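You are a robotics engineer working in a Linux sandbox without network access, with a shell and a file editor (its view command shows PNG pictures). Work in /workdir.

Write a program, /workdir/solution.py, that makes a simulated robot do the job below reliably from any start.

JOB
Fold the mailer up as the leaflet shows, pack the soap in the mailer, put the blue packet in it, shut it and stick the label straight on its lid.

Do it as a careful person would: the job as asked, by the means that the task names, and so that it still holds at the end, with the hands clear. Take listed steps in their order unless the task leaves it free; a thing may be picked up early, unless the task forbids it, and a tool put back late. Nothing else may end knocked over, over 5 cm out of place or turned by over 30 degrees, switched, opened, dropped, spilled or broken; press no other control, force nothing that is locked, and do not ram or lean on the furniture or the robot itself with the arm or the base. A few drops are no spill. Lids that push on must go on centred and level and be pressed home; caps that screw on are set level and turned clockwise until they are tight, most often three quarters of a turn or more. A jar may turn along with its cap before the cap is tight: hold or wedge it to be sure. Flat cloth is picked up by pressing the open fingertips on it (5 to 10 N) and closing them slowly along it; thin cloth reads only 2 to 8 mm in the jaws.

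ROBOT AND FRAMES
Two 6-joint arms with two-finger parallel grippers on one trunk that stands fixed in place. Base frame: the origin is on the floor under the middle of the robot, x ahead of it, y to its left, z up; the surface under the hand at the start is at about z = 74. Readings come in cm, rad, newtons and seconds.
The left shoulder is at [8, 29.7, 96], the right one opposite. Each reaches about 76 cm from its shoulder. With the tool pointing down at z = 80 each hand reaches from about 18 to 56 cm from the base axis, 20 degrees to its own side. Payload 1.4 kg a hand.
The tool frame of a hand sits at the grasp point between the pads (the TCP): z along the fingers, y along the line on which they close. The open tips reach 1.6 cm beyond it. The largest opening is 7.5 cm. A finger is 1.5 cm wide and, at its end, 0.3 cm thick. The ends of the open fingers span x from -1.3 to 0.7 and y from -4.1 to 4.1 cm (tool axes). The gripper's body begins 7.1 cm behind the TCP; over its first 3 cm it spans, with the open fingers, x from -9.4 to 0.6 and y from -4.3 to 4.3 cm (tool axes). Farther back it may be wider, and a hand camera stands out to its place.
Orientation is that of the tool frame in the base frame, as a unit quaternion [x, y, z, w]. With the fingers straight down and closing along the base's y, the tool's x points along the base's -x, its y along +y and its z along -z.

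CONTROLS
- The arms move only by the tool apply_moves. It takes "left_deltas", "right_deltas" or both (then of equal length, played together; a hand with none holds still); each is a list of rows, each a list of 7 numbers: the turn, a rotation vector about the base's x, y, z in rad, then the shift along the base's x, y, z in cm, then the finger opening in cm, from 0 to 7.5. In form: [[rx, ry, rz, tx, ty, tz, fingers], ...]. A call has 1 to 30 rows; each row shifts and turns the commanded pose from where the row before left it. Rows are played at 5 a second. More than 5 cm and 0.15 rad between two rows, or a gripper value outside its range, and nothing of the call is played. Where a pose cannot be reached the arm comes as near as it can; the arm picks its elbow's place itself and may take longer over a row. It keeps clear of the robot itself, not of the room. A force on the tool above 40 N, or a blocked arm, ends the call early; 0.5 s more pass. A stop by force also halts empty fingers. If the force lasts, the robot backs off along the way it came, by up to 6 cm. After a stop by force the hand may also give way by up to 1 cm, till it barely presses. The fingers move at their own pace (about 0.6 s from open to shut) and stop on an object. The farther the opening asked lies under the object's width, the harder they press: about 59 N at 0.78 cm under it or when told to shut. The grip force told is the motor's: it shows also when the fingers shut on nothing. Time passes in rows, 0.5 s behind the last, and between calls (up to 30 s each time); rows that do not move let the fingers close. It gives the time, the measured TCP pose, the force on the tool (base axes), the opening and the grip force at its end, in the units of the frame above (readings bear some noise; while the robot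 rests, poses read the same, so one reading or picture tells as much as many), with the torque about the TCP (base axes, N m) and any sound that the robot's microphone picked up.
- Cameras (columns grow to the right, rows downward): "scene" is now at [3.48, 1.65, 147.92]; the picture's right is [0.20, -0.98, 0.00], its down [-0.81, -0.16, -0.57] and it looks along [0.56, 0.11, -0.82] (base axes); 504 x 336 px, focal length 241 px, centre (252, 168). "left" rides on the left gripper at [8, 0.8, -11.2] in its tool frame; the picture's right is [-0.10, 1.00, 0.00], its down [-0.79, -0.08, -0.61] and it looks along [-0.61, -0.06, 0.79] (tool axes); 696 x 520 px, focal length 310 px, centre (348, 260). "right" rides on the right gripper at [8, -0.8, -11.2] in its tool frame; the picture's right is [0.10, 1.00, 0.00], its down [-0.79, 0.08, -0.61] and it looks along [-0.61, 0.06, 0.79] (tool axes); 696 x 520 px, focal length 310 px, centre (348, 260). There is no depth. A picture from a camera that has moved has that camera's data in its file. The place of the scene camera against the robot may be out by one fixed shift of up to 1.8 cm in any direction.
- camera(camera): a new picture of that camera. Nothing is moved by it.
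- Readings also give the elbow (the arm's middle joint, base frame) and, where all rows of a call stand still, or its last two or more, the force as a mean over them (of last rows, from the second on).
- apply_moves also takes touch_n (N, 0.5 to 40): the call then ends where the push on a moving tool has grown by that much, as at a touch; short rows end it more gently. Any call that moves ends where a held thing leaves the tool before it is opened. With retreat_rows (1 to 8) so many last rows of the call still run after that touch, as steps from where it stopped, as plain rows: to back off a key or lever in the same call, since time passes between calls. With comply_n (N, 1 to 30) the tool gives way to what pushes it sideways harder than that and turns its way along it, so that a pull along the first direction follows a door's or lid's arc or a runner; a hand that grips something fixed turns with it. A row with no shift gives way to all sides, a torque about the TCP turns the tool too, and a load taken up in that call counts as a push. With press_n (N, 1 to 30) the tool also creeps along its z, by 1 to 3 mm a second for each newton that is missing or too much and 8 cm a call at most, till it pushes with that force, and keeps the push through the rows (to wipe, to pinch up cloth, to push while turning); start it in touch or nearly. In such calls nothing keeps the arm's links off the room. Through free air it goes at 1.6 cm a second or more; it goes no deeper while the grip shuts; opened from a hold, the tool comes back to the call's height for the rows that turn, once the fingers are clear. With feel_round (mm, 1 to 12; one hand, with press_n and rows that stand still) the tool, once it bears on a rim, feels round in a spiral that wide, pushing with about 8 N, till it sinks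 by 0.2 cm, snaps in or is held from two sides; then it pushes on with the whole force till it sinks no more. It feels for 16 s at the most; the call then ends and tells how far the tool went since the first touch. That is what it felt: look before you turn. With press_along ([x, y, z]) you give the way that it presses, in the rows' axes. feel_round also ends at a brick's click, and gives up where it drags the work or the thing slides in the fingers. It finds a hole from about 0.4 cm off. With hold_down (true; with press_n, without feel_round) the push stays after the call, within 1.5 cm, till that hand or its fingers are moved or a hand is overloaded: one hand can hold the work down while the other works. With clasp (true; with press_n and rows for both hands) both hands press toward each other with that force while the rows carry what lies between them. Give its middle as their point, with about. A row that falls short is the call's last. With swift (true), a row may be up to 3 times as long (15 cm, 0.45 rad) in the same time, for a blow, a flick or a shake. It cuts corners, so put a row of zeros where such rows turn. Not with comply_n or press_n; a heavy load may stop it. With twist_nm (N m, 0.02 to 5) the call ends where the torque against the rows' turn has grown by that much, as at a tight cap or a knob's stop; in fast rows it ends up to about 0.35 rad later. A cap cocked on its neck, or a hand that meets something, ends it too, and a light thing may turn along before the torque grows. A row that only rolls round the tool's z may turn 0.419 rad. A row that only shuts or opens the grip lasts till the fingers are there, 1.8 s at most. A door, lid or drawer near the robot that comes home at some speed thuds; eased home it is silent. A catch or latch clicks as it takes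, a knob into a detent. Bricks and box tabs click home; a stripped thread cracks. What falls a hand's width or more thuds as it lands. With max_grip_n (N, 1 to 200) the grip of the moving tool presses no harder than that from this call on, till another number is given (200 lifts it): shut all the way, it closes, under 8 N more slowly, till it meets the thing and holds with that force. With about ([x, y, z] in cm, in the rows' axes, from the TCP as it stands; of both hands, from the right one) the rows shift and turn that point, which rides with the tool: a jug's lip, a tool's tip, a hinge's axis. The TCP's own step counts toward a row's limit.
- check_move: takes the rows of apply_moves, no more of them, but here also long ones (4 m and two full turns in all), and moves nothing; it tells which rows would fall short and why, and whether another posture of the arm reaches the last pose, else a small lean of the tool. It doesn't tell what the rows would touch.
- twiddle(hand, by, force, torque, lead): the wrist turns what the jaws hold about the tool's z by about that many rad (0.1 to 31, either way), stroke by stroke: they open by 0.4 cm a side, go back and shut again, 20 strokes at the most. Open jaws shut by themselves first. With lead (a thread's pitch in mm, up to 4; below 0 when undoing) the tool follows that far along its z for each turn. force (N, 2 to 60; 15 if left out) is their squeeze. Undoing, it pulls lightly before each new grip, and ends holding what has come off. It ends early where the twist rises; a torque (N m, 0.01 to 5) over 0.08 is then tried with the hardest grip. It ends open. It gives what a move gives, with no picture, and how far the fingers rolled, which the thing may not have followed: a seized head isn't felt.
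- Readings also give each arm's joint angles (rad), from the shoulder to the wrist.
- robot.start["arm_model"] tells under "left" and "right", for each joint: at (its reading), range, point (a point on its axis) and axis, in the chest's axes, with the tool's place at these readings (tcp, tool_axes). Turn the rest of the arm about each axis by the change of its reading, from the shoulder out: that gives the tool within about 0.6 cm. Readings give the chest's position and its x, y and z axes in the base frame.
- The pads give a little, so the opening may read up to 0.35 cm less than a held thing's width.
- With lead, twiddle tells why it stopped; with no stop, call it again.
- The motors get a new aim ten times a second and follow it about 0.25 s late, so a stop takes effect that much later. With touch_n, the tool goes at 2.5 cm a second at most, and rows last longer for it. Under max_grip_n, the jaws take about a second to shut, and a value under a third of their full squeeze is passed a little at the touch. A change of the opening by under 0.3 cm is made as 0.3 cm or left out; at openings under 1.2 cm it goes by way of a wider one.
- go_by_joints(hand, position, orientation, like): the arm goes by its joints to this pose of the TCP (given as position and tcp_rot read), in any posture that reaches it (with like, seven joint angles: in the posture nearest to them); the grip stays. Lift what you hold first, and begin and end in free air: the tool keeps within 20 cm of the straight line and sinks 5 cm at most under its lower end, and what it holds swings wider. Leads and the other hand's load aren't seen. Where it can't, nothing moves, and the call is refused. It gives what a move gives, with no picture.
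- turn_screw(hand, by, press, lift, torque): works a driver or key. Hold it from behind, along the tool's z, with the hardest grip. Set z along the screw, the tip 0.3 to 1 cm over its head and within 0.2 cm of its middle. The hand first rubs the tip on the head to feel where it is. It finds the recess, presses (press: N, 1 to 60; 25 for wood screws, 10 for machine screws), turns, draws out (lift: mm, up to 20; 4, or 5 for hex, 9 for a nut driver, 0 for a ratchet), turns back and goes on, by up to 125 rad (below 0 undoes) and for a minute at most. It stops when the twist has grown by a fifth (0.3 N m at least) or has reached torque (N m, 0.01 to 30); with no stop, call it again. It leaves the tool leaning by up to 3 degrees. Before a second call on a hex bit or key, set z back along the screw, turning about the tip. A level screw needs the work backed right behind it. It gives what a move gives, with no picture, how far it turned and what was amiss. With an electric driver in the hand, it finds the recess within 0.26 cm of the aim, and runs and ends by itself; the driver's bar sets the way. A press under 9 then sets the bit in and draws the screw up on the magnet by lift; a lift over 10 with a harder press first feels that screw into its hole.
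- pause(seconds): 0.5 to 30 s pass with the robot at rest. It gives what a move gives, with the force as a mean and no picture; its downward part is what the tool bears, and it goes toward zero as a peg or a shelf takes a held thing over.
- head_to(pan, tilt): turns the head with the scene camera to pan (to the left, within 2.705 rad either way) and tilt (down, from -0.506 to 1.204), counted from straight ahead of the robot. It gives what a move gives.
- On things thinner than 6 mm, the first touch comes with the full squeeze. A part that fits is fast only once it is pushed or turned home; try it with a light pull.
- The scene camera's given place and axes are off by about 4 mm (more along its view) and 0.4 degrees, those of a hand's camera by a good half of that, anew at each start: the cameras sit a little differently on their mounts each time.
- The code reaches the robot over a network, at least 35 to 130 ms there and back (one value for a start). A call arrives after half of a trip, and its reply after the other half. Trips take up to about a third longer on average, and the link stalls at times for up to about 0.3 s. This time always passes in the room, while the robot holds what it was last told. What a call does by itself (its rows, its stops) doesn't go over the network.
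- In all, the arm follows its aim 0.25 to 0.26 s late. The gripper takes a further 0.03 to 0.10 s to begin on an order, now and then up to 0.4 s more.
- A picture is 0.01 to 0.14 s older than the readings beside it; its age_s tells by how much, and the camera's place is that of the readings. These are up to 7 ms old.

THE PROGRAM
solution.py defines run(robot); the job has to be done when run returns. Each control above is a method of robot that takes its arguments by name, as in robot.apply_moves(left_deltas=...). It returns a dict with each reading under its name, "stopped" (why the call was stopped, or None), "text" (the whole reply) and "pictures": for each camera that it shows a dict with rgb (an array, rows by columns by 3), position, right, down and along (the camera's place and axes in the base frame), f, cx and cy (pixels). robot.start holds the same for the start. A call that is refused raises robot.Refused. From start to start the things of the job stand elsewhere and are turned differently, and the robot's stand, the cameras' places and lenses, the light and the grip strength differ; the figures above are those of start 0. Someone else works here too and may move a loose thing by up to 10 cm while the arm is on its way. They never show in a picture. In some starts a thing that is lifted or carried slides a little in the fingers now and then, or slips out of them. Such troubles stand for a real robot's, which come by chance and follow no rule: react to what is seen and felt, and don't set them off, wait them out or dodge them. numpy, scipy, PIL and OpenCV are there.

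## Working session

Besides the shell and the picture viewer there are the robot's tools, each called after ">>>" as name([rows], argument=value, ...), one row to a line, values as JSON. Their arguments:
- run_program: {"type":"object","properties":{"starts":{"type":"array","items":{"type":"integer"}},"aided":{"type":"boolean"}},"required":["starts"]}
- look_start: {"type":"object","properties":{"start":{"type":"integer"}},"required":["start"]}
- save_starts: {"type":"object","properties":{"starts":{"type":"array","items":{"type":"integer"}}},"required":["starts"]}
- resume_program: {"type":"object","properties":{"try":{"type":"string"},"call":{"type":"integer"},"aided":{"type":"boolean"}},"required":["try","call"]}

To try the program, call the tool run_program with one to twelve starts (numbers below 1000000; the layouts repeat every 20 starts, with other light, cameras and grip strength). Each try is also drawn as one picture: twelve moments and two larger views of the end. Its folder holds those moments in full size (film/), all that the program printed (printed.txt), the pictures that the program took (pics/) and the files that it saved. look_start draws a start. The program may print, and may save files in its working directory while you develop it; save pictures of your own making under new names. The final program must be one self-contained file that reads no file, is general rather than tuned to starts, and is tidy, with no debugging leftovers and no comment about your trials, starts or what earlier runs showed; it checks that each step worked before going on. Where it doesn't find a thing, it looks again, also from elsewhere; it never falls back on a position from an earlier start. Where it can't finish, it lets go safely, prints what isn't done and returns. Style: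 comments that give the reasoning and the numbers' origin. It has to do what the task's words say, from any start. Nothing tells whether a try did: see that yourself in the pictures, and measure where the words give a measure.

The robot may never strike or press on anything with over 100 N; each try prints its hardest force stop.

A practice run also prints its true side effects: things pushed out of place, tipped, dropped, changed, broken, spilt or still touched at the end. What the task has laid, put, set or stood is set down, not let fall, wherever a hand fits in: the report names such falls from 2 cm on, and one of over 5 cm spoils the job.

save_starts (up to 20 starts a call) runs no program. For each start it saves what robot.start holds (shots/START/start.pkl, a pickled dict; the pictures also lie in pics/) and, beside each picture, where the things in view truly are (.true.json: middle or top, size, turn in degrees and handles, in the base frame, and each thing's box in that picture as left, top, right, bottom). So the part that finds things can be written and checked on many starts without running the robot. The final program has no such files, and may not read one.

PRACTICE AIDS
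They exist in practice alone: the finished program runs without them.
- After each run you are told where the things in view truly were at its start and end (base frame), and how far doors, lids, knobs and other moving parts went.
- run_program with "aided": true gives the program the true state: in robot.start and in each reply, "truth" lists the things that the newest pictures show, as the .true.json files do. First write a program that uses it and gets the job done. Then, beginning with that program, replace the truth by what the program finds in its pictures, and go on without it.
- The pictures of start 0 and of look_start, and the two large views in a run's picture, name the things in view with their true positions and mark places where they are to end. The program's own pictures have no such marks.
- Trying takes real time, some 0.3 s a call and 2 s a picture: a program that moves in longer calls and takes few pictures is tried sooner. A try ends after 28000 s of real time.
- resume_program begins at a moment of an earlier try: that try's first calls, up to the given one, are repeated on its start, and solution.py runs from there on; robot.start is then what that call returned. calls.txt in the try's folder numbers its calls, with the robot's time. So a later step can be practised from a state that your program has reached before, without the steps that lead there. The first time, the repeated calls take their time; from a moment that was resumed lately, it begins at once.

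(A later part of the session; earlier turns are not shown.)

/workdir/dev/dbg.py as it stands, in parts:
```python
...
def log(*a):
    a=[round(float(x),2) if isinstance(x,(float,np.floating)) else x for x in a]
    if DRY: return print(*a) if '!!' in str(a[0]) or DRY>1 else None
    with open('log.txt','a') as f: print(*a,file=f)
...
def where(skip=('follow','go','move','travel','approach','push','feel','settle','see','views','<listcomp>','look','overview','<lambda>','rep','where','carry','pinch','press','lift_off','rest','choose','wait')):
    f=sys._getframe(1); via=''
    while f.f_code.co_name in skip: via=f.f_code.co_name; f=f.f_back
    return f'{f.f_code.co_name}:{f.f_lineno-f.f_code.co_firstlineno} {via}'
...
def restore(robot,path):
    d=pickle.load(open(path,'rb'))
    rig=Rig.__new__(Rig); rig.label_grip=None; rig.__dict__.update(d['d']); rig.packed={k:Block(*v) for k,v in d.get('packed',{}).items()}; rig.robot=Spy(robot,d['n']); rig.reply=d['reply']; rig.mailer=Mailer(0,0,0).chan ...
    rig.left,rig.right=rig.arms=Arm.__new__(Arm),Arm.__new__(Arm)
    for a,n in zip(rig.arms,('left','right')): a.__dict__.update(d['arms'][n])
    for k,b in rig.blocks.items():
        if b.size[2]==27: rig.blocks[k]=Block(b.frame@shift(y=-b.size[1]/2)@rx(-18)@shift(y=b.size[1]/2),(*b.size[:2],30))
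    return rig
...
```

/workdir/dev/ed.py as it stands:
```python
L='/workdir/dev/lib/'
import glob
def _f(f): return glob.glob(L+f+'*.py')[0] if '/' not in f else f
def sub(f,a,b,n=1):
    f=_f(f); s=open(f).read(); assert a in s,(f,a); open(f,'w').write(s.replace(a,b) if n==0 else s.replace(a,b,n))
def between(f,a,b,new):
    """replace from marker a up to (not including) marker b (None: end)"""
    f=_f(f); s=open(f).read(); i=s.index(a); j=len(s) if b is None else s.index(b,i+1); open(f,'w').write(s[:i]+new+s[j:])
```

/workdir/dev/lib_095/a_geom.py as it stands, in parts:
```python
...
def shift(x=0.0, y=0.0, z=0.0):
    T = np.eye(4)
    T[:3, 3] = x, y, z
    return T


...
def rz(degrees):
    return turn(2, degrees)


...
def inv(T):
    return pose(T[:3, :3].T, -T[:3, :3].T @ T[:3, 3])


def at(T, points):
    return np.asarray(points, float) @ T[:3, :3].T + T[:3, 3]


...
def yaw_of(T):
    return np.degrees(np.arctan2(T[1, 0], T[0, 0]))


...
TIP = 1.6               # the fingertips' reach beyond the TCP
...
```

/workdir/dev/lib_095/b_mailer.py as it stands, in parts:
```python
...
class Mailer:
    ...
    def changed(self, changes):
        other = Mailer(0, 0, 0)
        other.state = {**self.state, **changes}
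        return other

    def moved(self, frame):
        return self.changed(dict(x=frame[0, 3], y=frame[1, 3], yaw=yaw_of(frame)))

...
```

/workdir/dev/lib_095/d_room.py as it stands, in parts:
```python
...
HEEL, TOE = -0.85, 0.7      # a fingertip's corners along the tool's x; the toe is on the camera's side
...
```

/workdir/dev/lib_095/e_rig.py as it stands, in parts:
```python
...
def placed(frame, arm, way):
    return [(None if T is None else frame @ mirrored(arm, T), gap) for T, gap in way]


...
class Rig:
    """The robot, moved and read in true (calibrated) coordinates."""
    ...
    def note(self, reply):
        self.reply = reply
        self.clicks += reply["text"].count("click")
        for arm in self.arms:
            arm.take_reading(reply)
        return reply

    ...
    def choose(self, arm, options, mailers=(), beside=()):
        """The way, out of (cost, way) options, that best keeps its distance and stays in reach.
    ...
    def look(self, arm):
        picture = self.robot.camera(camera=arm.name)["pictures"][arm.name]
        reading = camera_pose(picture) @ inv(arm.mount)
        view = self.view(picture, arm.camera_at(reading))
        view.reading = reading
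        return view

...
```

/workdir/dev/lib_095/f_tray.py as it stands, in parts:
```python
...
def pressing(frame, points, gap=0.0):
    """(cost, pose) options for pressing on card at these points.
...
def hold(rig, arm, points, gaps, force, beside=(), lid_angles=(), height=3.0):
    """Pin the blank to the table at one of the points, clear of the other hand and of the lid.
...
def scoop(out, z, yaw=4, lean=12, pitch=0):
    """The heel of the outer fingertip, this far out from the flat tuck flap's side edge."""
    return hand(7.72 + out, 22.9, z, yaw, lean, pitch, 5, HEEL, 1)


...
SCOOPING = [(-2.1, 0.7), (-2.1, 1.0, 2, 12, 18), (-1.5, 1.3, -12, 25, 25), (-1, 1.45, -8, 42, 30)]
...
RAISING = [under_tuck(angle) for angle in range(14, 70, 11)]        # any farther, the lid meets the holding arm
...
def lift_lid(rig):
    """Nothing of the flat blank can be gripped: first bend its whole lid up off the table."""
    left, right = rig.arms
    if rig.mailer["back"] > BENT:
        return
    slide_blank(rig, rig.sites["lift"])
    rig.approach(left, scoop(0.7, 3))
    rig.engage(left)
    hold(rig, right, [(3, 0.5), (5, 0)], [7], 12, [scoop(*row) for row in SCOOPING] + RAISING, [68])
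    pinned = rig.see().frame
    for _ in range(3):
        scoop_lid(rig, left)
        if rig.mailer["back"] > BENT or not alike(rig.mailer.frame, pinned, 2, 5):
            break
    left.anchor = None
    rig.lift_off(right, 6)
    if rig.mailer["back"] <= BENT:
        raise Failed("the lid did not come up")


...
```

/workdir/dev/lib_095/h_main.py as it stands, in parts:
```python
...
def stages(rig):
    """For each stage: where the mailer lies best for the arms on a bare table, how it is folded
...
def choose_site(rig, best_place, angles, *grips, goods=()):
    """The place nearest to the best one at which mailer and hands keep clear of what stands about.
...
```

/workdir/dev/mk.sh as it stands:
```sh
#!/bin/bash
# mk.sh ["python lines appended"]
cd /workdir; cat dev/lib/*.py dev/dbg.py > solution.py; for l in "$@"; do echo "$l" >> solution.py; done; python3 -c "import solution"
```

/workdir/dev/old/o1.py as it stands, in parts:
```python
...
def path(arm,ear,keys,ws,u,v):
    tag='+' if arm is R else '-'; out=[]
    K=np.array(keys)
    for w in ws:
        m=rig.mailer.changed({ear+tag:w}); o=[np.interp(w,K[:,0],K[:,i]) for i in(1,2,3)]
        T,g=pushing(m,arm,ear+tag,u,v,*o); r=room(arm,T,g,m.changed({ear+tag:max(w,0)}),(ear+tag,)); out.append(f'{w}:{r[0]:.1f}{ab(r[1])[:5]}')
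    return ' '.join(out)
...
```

```bash
cd /workdir; python3 - <<'E'
import sys; sys.path.insert(0,'dev')
from ed import *
sub('f_',"""    hold(rig, right, [(3, 0.5), (5, 0)], [7], 12,""","""    # This far from the lid the hand can stand upright; leaning, it would push the blank sideways.
    hold(rig, right, [(4, -2.5), (5, -2)], [7], 12,""")
E
dev/mk.sh; cat > /tmp/t5.py <<'E'
import sys,glob; sys.path.insert(0,'/workdir/dev'); sys.path.insert(0,'/workdir')
from vv import *
class Rb: start={}; Refused=Exception
for d in sorted(glob.glob('runs/08[29]_start*/keep_2.pkl')+glob.glob('runs/096_start*/keep_2.pkl')):
    rig=restore(Rb,d); arm=rig.right; site=choose_site(rig,*stages(rig)['lift']); out=[]
    for dx,dy,dw in ((0,0,0),(1,0.5,-4),(-1,-1,4),(-1,0,-4)):
        fr=shift(dx,dy)@site@rz(dw); rig.mailer=rig.mailer.moved(fr)
        opts=[(1.5*c,[(T,7)]) for c,T in pressing(fr,[(4,-2.5),(5,-2)],7)]
        (T,_),=rig.choose(arm,opts,[rig.mailer.changed(dict(back=68,rock=0))],placed(fr,rig.left,[scoop(*r) for r in SCOOPING]+RAISING))
        p=at(inv(fr)@T,[TOE,0,TIP]); out.append(f'{p[0]:.0f}/p{np.degrees(np.arccos(-T[2,2])):.0f}/y{yaw_of(inv(fr)@T):.0f}')
    print(d[5:17],np.round(site[:2,3]),round(yaw_of(site)),*out)
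E
python3 /tmp/t5.py
cat > dev/x8.py <<'E'
def PATCH(rig):
    rig.note(rig.robot.start)
    for a in rig.arms: a.command=a.reading.copy(); a.gap_command=a.gap; a.anchor=None
    rig.pan=None
E
dev/rs 96:215:8 "$(cat dev/x8.py)" "TRIES=1" "UNTIL=8"
```

```text
082_start100 [34.  5.] -60 4/p12/y-165 4/p12/y-165 4/p12/y-180 4/p12/y-165
082_start101 [32.  7.] -60 4/p12/y-165 4/p12/y-165 4/p12/y-165 4/p12/y-165
082_start102 [34.  5.] -60 4/p12/y-165 4/p12/y-165 4/p12/y-165 4/p12/y-165
082_start103 [34.  5.] -60 4/p12/y-165 4/p12/y-165 4/p12/y-180 4/p12/y-165
082_start104 [34.  9.] -64 4/p12/y-150 4/p12/y45 4/p12/y-165 4/p12/y45
082_start105 [34.  5.] -60 4/p12/y180 4/p12/y-165 4/p12/y-180 4/p12/y-165
082_start108 [32.  3.] -56 4/p12/y-180 4/p12/y-165 4/p12/y180 4/p12/y-165
082_start110 [34.  5.] -60 4/p12/y-165 4/p12/y-165 4/p12/y-165 4/p12/y-165
082_start111 [34.  5.] -60 4/p12/y-165 4/p12/y-165 4/p12/y-180 4/p12/y-165
082_start112 [34.  5.] -60 4/p12/y-165 4/p12/y-165 4/p12/y-165 4/p12/y-165
082_start113 [34.  5.] -60 4/p12/y-165 4/p12/y-165 4/p12/y-165 4/p12/y-165
082_start116 [34.  5.] -60 4/p12/y-165 4/p12/y-165 4/p12/y-180 4/p12/y-165
089_start106 [34.  5.] -60 4/p12/y-165 4/p12/y-165 4/p12/y-180 4/p12/y-165
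089_start107 [34.  5.] -60 4/p12/y-165 4/p12/y-165 4/p12/y-165 4/p12/y-165
089_start109 [34.  5.] -60 4/p12/y180 4/p12/y-165 4/p12/y-180 4/p12/y-165
089_start114 [34.  5.] -60 4/p12/y-165 4/p12/y-165 4/p12/y-180 4/p12/y-165
089_start115 [34.  7.] -60 4/p12/y-165 4/p12/y-165 4/p12/y-165 4/p12/y-165
089_start117 [30. 13.] -52 4/p12/y30 4/p12/y-165 4/p12/y30 4/p12/y30
089_start118 [34.  5.] -60 4/p12/y-165 4/p12/y-165 4/p12/y-180 4/p12/y-165
089_start119 [34.  5.] -60 4/p12/y-165 4/p12/y-165 4/p12/y-165 4/p12/y-165
089_start123 [34.  5.] -60 4/p12/y-165 4/p12/y-165 4/p12/y-180 4/p12/y-165
089_start131 [34.  5.] -60 4/p12/y-165 4/p12/y-165 4/p12/y-180 4/p12/y-165
089_start132 [34.  5.] -60 4/p12/y-165 4/p12/y-165 4/p12/y-165 4/p12/y-165
089_start133 [34.  5.] -60 4/p12/y-165 4/p12/y-165 4/p12/y-165 4/p12/y-165
096_start215 [34.  7.] -60 4/p12/y-165 4/p12/y-165 4/p12/y-165 4/p12/y-165
096_start224 [34.  9.] -64 4/p12/y-150 4/p12/y45 4/p12/y-165 4/p12/y45
096_start215 322
```

>>> resume_program(try="095_start215", call=339, aided=true)

```text
start 215: the program ran to its end; ended at 629 s after 12 calls; force stops 0; side effects: none; picture: runs/101_start215/film.png
truly, at the start (base frame, cm): mailer middle [32.3, -1.2, 74.1], turned -81.0 degrees; soap middle [47.5, 18.2, 74.9], turned -152.0 degrees; mailer inside top [32.7, -1.1, 74.3], turned -81.0 degrees; blue packet middle [36.8, 23.0, 74.8], turned 12.0 degrees; label middle [42.2, -24.4, 81.5], turned -114.0 degrees; mailer right outer wall middle [34.2, -13.0, 74.1], turned to -0.0 degrees (shut 90.0, open 0.0); mailer right front ear middle [26.6, -13.5, 74.1], turned to -0.0 degrees (shut 90.0, open 0.0); mailer right wall top middle [34.7, -15.9, 74.1], turned to -0.0 degrees (shut 90.0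, open 0.0); mailer right inner wall middle [35.2, -18.8, 74.1], turned to 0.0 degrees (shut 90.0, open 0.0); mailer right back ear middle [41.7, -11.0, 74.1], turned to 0.0 degrees (shut 90.0, open 0.0); mailer front wall middle [24.6, -2.4, 74.1], turned to 0.0 degrees (shut 90.0, open 0.0); mailer left wall top middle [29.8, 13.6, 74.1], turned to -0.0 degrees (shut 90.0, open 0.0); mailer left outer wall middle [30.3, 10.7, 74.1], turned to -0.0 degrees (shut 90.0, open 0.0); mailer left inner wall middle [29.3, 16.5, 74.1], turned to -0.0 degrees (shut 90.0, open 0.0); mailer left back ear middle [38.0, 11.2, 74.1], turned to 0.0 degrees (shut 90.0, open 0.0); mailer back wall middle [40.0, 0.1, 74.1], turned to -0.0 degrees (shut 90.0, open 0.0)
truly, at the end (base frame, cm): mailer middle [42.0, 4.2, 74.1], turned -51.0 degrees; soap middle [19.2, 46.8, 74.9], turned -89.0 degrees; mailer inside top [42.3, 4.4, 74.3], turned -51.0 degrees; blue packet middle [51.1, 38.6, 74.8], turned 0.0 degrees; label middle [42.2, -24.4, 81.5], turned -114.0 degrees; folded red t-shirt middle [36.9, 60.5, 77.1], turned -89.0 degrees; folded red t-shirt middle [37.2, 60.9, 75.0], turned -91.0 degrees; bottle cap middle [33.7, -75.5, 75.1], turned 90.0 degrees; refill bottle middle [42.7, -81.5, 80.9], turned 4.0 degrees; label feeder middle [46.3, -26.2, 77.7], turned -114.0 degrees; mailer left lid wing middle [39.6, 15.2, 84.5], turned to 0.0 degrees (shut 90.0, open 0.0); refill bottle middle [51.2, -81.5, 80.9], turned 51.0 degrees
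truly, parts that move: mailer right outer wall turns from 90 (shut) to 0 (open) degrees: -0 at the start, -0.1 to 90.5 on the way, 89.5 at the end; mailer right front ear turns from 90 (shut) to 0 (open) degrees: -0 at the start, -11.3 to 145.7 on the way, 89.4 at the end; mailer right wall top turns from 90 (shut) to 0 (open) degrees: -0 at the start, -0.3 to 93.9 on the way, 79.5 at the end; mailer right inner wall turns from 90 (shut) to 0 (open) degrees: 0 at the start, 0 to 110.7 on the way, 99.6 at the end; mailer right back ear turns from 90 (shut) to 0 (open) degrees: 0 at the start, -8.3 to 139.5 on the way, 89.4 at the end; mailer front wall turns from 90 (shut) to 0 (open) degrees: 0 at the start, 0 to 141.8 on the way, 89.2 at the end; mailer left wall top turns from 90 (shut) to 0 (open) degrees: -0 at the start, -0.1 to 99.3 on the way, 81.2 at the end; mailer left outer wall turns from 90 (shut) to 0 (open) degrees: -0 at the start, -0 to 90.5 on the way, 89.5 at the end
```

```bash
cd /workdir; cat $(ls -d runs/*_start215 | tail -1)/log.txt | cut -c1-200
```

```text
RESUME /workdir/runs/096_start215/keep_8.pkl 1.36
STEP 8 packing the soap call 322 t=606 real=0
   SEE pack:2 324s x=42.1(+0.1) y=4.0(-0.2) yaw=-51(-0.4) lid=1 mis=0.018 0s | x=42.0 y=4.2 yaw=-51 soap=19.2,46.8,74.9,-89,0 packet=51.1,38.6,74.8,0,0 label=42.2,-24.4,81.5,-114,0 feeder=46.3,-26.2,7
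   FIND goods soap 325s 0 None |
   FIND goods soap 326s 0 [19.4 46.5 90. ] |
612 nudge:17 travel L g1.99 | be-=89 side-=90 rim-=81 inner-=98 fe-=89
613 nudge:18 go L e0.0,-0.2,0.4 |
617 nudge:19 follow L e0.0,-0.2,-0.6 | back=89 lid=3
618 nudge:20 lift_off L e0.1,-0.4,-0.6 |
626 pick_up:12 travel L |
   FIND goods soap 333l 0 None |
!! TROUBLE 8 the soap is no longer there ['<lambda>', 'pack', 'lay_in', 'pick_up', 'sight'] x=42.0 y=4.2 yaw=-51.0 back=89 be-=89 fe-=89 inner-=98 lid=3 rim-=81 side-=90
629 let_go:21 rest L |
GAVE UP
```

```bash
cd /workdir; grep -a -A0 "nudge:19" runs/08*/log.txt runs/09*/log.txt | cut -c1-170; cat > dev/x9.py <<'E'
_f2=Rig.follow
def follow(s,ways,speed=10.0,**o):
    r=_f2(s,ways,speed,**o); a=s.left; T=a.here
    log('   tip',at(T,[TOE,0,TIP]),at(T,[HEEL,0,TIP]),'z',T[:3,2],'x',T[:3,0],'F',a.force,'gap',a.gap,r)
    if 'nudge' in where(('follow','go','travel','lift_off','where')): s.look(a)
    return r
Rig.follow=follow
E
dev/rs 96:215:8 "$(cat dev/x8.py dev/x9.py)" "TRIES=1" "UNTIL=8"
```

```text
runs/090_start132/log.txt:749 nudge:19 lift_off L e0.0,0.0,-1.0 |
--
runs/090_start132/log.txt:777 nudge:19 lift_off L |
--
runs/090_start132/log.txt:792 nudge:19 lift_off L e0.0,-0.1,-0.5 |
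--
runs/090_start132/log.txt:805 nudge:19 lift_off L |
--
runs/090_start132/log.txt:819 nudge:19 lift_off L e0.1,-0.0,-0.4 |
--
runs/091_start132/log.txt:746 nudge:19 follow L e0.2,0.3,-0.4 | fe+=89 packet=38.5,7.1,77,44,0
--
runs/091_start132/log.txt:765 nudge:19 follow L e0.4,-0.2,-0.5 |
--
runs/091_start132/log.txt:777 nudge:19 follow L e0.3,-0.1,-0.5 | packet=38.6,6.7,77,47,0
096_start215 322
```

>>> resume_program(try="095_start215", call=339, aided=true)

```text
start 215: the program ran to its end; ended at 629 s after 16 calls; force stops 0; side effects: none; picture: runs/102_start215/film.png
truly, at the start (base frame, cm): mailer middle [32.3, -1.2, 74.1], turned -81.0 degrees; soap middle [47.5, 18.2, 74.9], turned -152.0 degrees; mailer inside top [32.7, -1.1, 74.3], turned -81.0 degrees; blue packet middle [36.8, 23.0, 74.8], turned 12.0 degrees; label middle [42.2, -24.4, 81.5], turned -114.0 degrees; mailer right outer wall middle [34.2, -13.0, 74.1], turned to -0.0 degrees (shut 90.0, open 0.0); mailer right front ear middle [26.6, -13.5, 74.1], turned to -0.0 degrees (shut 90.0, open 0.0); mailer right wall top middle [34.7, -15.9, 74.1], turned to -0.0 degrees (shut 90.0, open 0.0); mailer right inner wall middle [35.2, -18.8, 74.1], turned to 0.0 degrees (shut 90.0, open 0.0); mailer right back ear middle [41.7, -11.0, 74.1], turned to 0.0 degrees (shut 90.0, open 0.0); mailer front wall middle [24.6, -2.4, 74.1], turned to 0.0 degrees (shut 90.0, open 0.0); mailer left wall top middle [29.8, 13.6, 74.1], turned to -0.0 degrees (shut 90.0, open 0.0); mailer left outer wall middle [30.3, 10.7, 74.1], turned to -0.0 degrees (shut 90.0, open 0.0); mailer left inner wall middle [29.3, 16.5, 74.1], turned to -0.0 degrees (shut 90.0, open 0.0);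 mailer left back ear middle [38.0, 11.2, 74.1], turned to 0.0 degrees (shut 90.0, open 0.0); mailer back wall middle [40.0, 0.1, 74.1], turned to -0.0 degrees (shut 90.0, open 0.0)
truly, at the end (base frame, cm): mailer middle [42.0, 4.2, 74.1], turned -51.0 degrees; soap middle [19.2, 46.8, 74.9], turned -89.0 degrees; mailer inside top [42.3, 4.4, 74.3], turned -51.0 degrees; blue packet middle [51.1, 38.6, 74.8], turned 0.0 degrees; label middle [42.2, -24.4, 81.5], turned -114.0 degrees; folded red t-shirt middle [36.9, 60.5, 77.1], turned -89.0 degrees; folded red t-shirt middle [37.2, 60.9, 75.0], turned -91.0 degrees; bottle cap middle [33.7, -75.5, 75.1], turned 90.0 degrees; refill bottle middle [42.7, -81.5, 80.9], turned 4.0 degrees; label feeder middle [46.3, -26.2, 77.7], turned -114.0 degrees; mailer left lid wing middle [39.6, 15.2, 84.5], turned to 0.0 degrees (shut 90.0, open 0.0); refill bottle middle [51.2, -81.5, 80.9], turned 51.0 degrees
truly, parts that move: mailer right outer wall turns from 90 (shut) to 0 (open) degrees: -0 at the start, -0 to -0 on the way, -0 at the end; mailer right front ear turns from 90 (shut) to 0 (open) degrees: -0 at the start, -0 to -0 on the way, -0 at the end; mailer right wall top turns from 90 (shut) to 0 (open) degrees: -0 at the start, -0 to -0 on the way, -0 at the end; mailer right inner wall turns from 90 (shut) to 0 (open) degrees: 0 at the start, 0 to 0 on the way, 0 at the end; mailer right back ear turns from 90 (shut) to 0 (open) degrees: 0 at the start, 0 to 0 on the way, 0 at the end; mailer front wall turns from 90 (shut) to 0 (open) degrees: 0 at the start, 0 to 0 on the way, 0 at the end; mailer left wall top turns from 90 (shut) to 0 (open) degrees: -0 at the start, -0 to 81.2 on the way, 81.2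 at the end; mailer left outer wall turns from 90 (shut) to 0 (open) degrees: -0 at the start, -0 to 89.5 on the way, 89.5 at the end
```

```bash
cd /workdir; cat $(ls -d runs/*_start215 | tail -1)/log.txt | cut -c1-200 | tail -n +4; python3 dev/vv.py 215 $(ls $(ls -d runs/*_start215 | tail -1) | grep left.pkl | head -4 | cut -c6-8) c2 s500
```

```text
   FIND goods soap 325s 0 None |
   FIND goods soap 326s 0 [19.5 46.5 90. ] |
612 nudge:17 travel L g2.3 | side-=90 rim-=81
   tip [19.28 46.23 79.09] [20.76 45.84 79.35] z [ 0.16 -0.04 -0.99] x [-0.95  0.25 -0.17] F [ 1.4  1.3 -0.4] gap 2.3 None
613 nudge:18 go L |
   tip [19.43 46.22 76.54] [20.9  45.82 76.8 ] z [ 0.16 -0.04 -0.99] x [-0.95  0.26 -0.17] F [-0.2 -0.3  0.8] gap 0.0 None
618 nudge:19 follow L e0.0,-0.2,-0.6 | back=89 lid=3
   tip [28.15 41.3  75.63] [29.62 40.9  75.9 ] z [ 0.17 -0.05 -0.98] x [-0.95  0.26 -0.17] F [-1.7 -0.5  0. ] gap 0.0 None
619 nudge:20 lift_off L e0.1,-0.3,-0.6 |
   tip [28.23 41.1  78.61] [29.7  40.7  78.88] z [ 0.17 -0.05 -0.99] x [-0.95  0.26 -0.17] F [-0.5 -0.4 -0.5] gap 0.0 None
626 pick_up:12 travel L |
   tip [27.31 40.54 80.53] [27.32 42.07 80.75] z [-0.05  0.14 -0.99] x [-0.01 -0.99 -0.14] F [0.1 0.4 0.3] gap 7.45 None
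   FIND goods soap 337l 0 None |
!! TROUBLE 8 the soap is no longer there ['<lambda>', 'pack', 'lay_in', 'pick_up', 'sight'] x=42.0 y=4.2 yaw=-51.0 back=89 lid=3 rim-=81 side-=90
629 let_go:21 rest L |
   tip [21.61 51.65 94.16] [22.59 52.84 94.17] z [-0.    0.01 -1.  ] x [-0.64 -0.77 -0.01] F [-0.1 -0.4 -0.8] gap 7.45 None
GAVE UP
```

View /workdir/v/a.png

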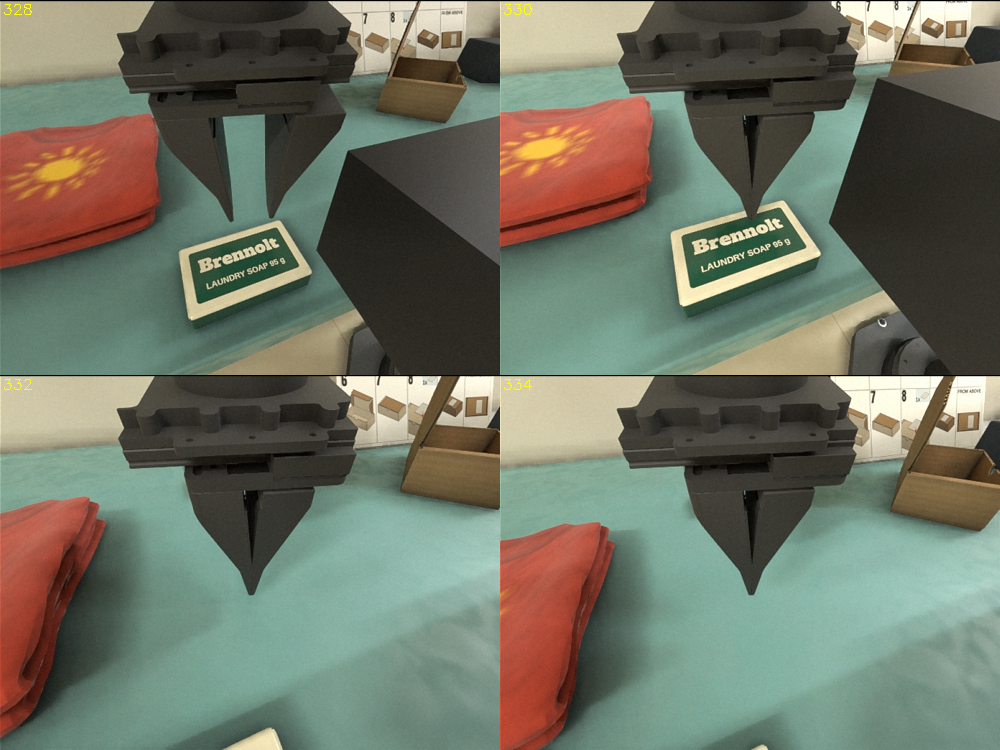

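```bash
cd /workdir; grep -n "def " dev/lib/g_pack.py; sed -n "$(grep -n 'def nudge' dev/lib/g_pack.py | cut -d: -f1),+75p" dev/lib/g_pack.py; cat dev/x8.py dev/x9.py; cat dev/rs
```

```text
10:def look_for(rig, name):
21:def grip_on(name, place):
28:def carrying_ways(name, place, goals):
42:def nudge(rig, name, place):
46:    def merit(step):
66:def sight(rig, name, place):
74:def pick_up(rig, name, goals):
108:def check_held(arm, name):
114:def set_down(rig, name, goal, height):
129:def in_mailer(rig, view, name):
142:def free_place(rig, name):
153:def room_round(rig, name, mailer):
158:def note_packed(rig, name):
169:def lay_in(rig, name):
186:def pack(rig, name):
209:def fold_flaps(rig):
219:def fold_last_wing(rig):
227:def wedge(lid, lean, gap, pitch=48, below=2.6):
233:def wedge_entry(lid):
242:def is_shut(rig):
248:def shut_lid(rig):
292:    def __init__(self, finger, skew):
295:    def pose(self, y, z, slope, gap):
300:    def raised(self, angle, slope=LAY_SLOPE, gap=0, radius=LABEL[1] - HELD):
304:    def peeling(self, slope):
314:    def laying(self):
320:def lower_finger(rig):
326:def peel_label(rig):
358:def label_slip(rig, grip):
378:def lay_label(rig):
411:def label_on_lid(rig):
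420:def press_label(rig):
441:def check_label(rig):
def nudge(rig, name, place):
    """Slide a thing that cannot be gripped where it lies, under a fingertip. Returns its new pose."""
    arm, top = rig.left, at(place, SIZES[name][2] * UP)

    def merit(step):
        balls = as_balls(top + np.outer([0.6, 1], step))
        room = min(gap.min() for other, gap in rig.gaps(arm, balls).items() if other != "table")
        return 3 * min(room, 5) - np.linalg.norm((top + step)[:2] - HANDY)

    if place[2, 3] > TABLE:     # it has fallen into the mailer, too near a wall
        x, y, _ = at(inv(rig.mailer.frame), top)
        step = rig.mailer.frame[:3, :3] @ (np.clip(x, -2.5, 4.5) - x, -y, 0)
    else:
        step = max((at(rz(yaw), [10, 0, 0]) for yaw in range(0, 360, 15)), key=merit)
    way = rig.choose(arm, [(0.03 * pitch, [moved(shift(*offset), hand(*top, yaw, 0, pitch, 0, TOE))
                                           for offset in (3 * UP, 0.3 * UP, step + 0.3 * UP)])
                           for yaw in range(-180, 180, 15) for pitch in range(10, 70, 5)])
    rig.travel(arm, *way[0])
    rig.go(arm, *way[1], speed=6)
    rig.follow({arm: [STAY] * 5 + way[2:]}, 4, press_n=3, press_along=[0, 0, -1])
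    rig.lift_off(arm)
    return shift(*0.9 * step) @ place


def sight(rig, name, place):
    """Where the left hand's camera sees one of the goods, which last lay at place."""
    seen = find_goods(rig.look(rig.left), name, Grid(place[:2, 3], (16, 16), 0.25), place[2, 3] - TABLE)
    if seen is None:
        raise Failed(f"the {name} is no longer there")
    return seen @ rz(180) if abs(yaw_of(inv(place) @ seen)) > 90 else seen


def pick_up(rig, name, goals):
    """Take one of the goods with a grip that suits one of the goals. Returns the hand's pose there."""
    arm, place = rig.left, rig.blocks.pop(name).frame
    _, width, gap = grip_on(name, place)
    for _ in range(7):
        try:
            (before, _), (grip, _), _, (goal, _) = rig.choose(arm, [        # rather not turn the hand round
                (cost + 0.15 * np.linalg.norm(step_between(arm.here, way[0][0])[1]), way)
                for cost, way in carrying_ways(name, place, goals)])
        except Failed:
            place = nudge(rig, name, place)
            continue
        rig.travel(arm, before, gap)
        seen = sight(rig, name, place)
        if alike(place, seen, 0.25, 3):
            rig.settle(arm, blend(before, grip, 0.5))
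            seen = sight(rig, name, place)      # it may have been moved meanwhile
            if alike(place, seen, 0.6, 5):
                break
            rig.go(arm, before)
        place = seen
    else:
        raise Failed(f"the {name} cannot be got at")
    if rig.feel(arm, grip, 6, 2.5):
        raise Failed(f"a finger came down on the {name}")
    rig.follow({arm: [(None, 0)] * 10}, max_grip_n=GENTLE)
    if abs(arm.gap - width) > 0.7:
        raise Failed(f"the {name} was missed")
    corners = at(inv(grip), Block(place, SIZES[name]).corners())
    arm.load = np.vstack([corners, (corners + np.roll(corners, 1, 0)) / 2])
    rig.go(arm, blend(before, grip, 0.4))
    return goal


def check_held(arm, name):
    if arm.gap < SIZES[name][1] - 0.6:
        arm.load = NO_LOAD
        raise Failed(f"the {name} slipped out of the fingers")


def set_down(rig, name, goal, height):
    """Lower what the left hand carries from this height, and let go if it gets down. Returns whether it did."""
    arm = rig.left
    rig.settle(arm, shift(z=height) @ goal, 0.15)
def PATCH(rig):
    rig.note(rig.robot.start)
    for a in rig.arms: a.command=a.reading.copy(); a.gap_command=a.gap; a.anchor=None
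    rig.pan=None
_f2=Rig.follow
def follow(s,ways,speed=10.0,**o):
    r=_f2(s,ways,speed,**o); a=s.left; T=a.here
    log('   tip',at(T,[TOE,0,TIP]),at(T,[HEEL,0,TIP]),'z',T[:3,2],'x',T[:3,0],'F',a.force,'gap',a.gap,r)
    if 'nudge' in where(('follow','go','travel','lift_off','where')): s.look(a)
    return r
Rig.follow=follow
#!/usr/bin/env python3
"""rs RUN:START:K ... ["py line" ...]: build for resuming; prints try and call"""
import sys,re,pickle,subprocess
fs=[];ls=[]
for a in sys.argv[1:]:
    if re.fullmatch(r'\d+:\d+:\w+',a):
        r,s,k=a.split(':'); f=f'/workdir/runs/{int(r):03d}_start{s}/keep_{k}.pkl'; fs.append(f); print(f'{int(r):03d}_start{s}',pickle.load(open(f,'rb'))['n'])
    else: ls.append(a)
subprocess.run(['/workdir/dev/mk.sh',f'RESUME={fs}',*ls])
```

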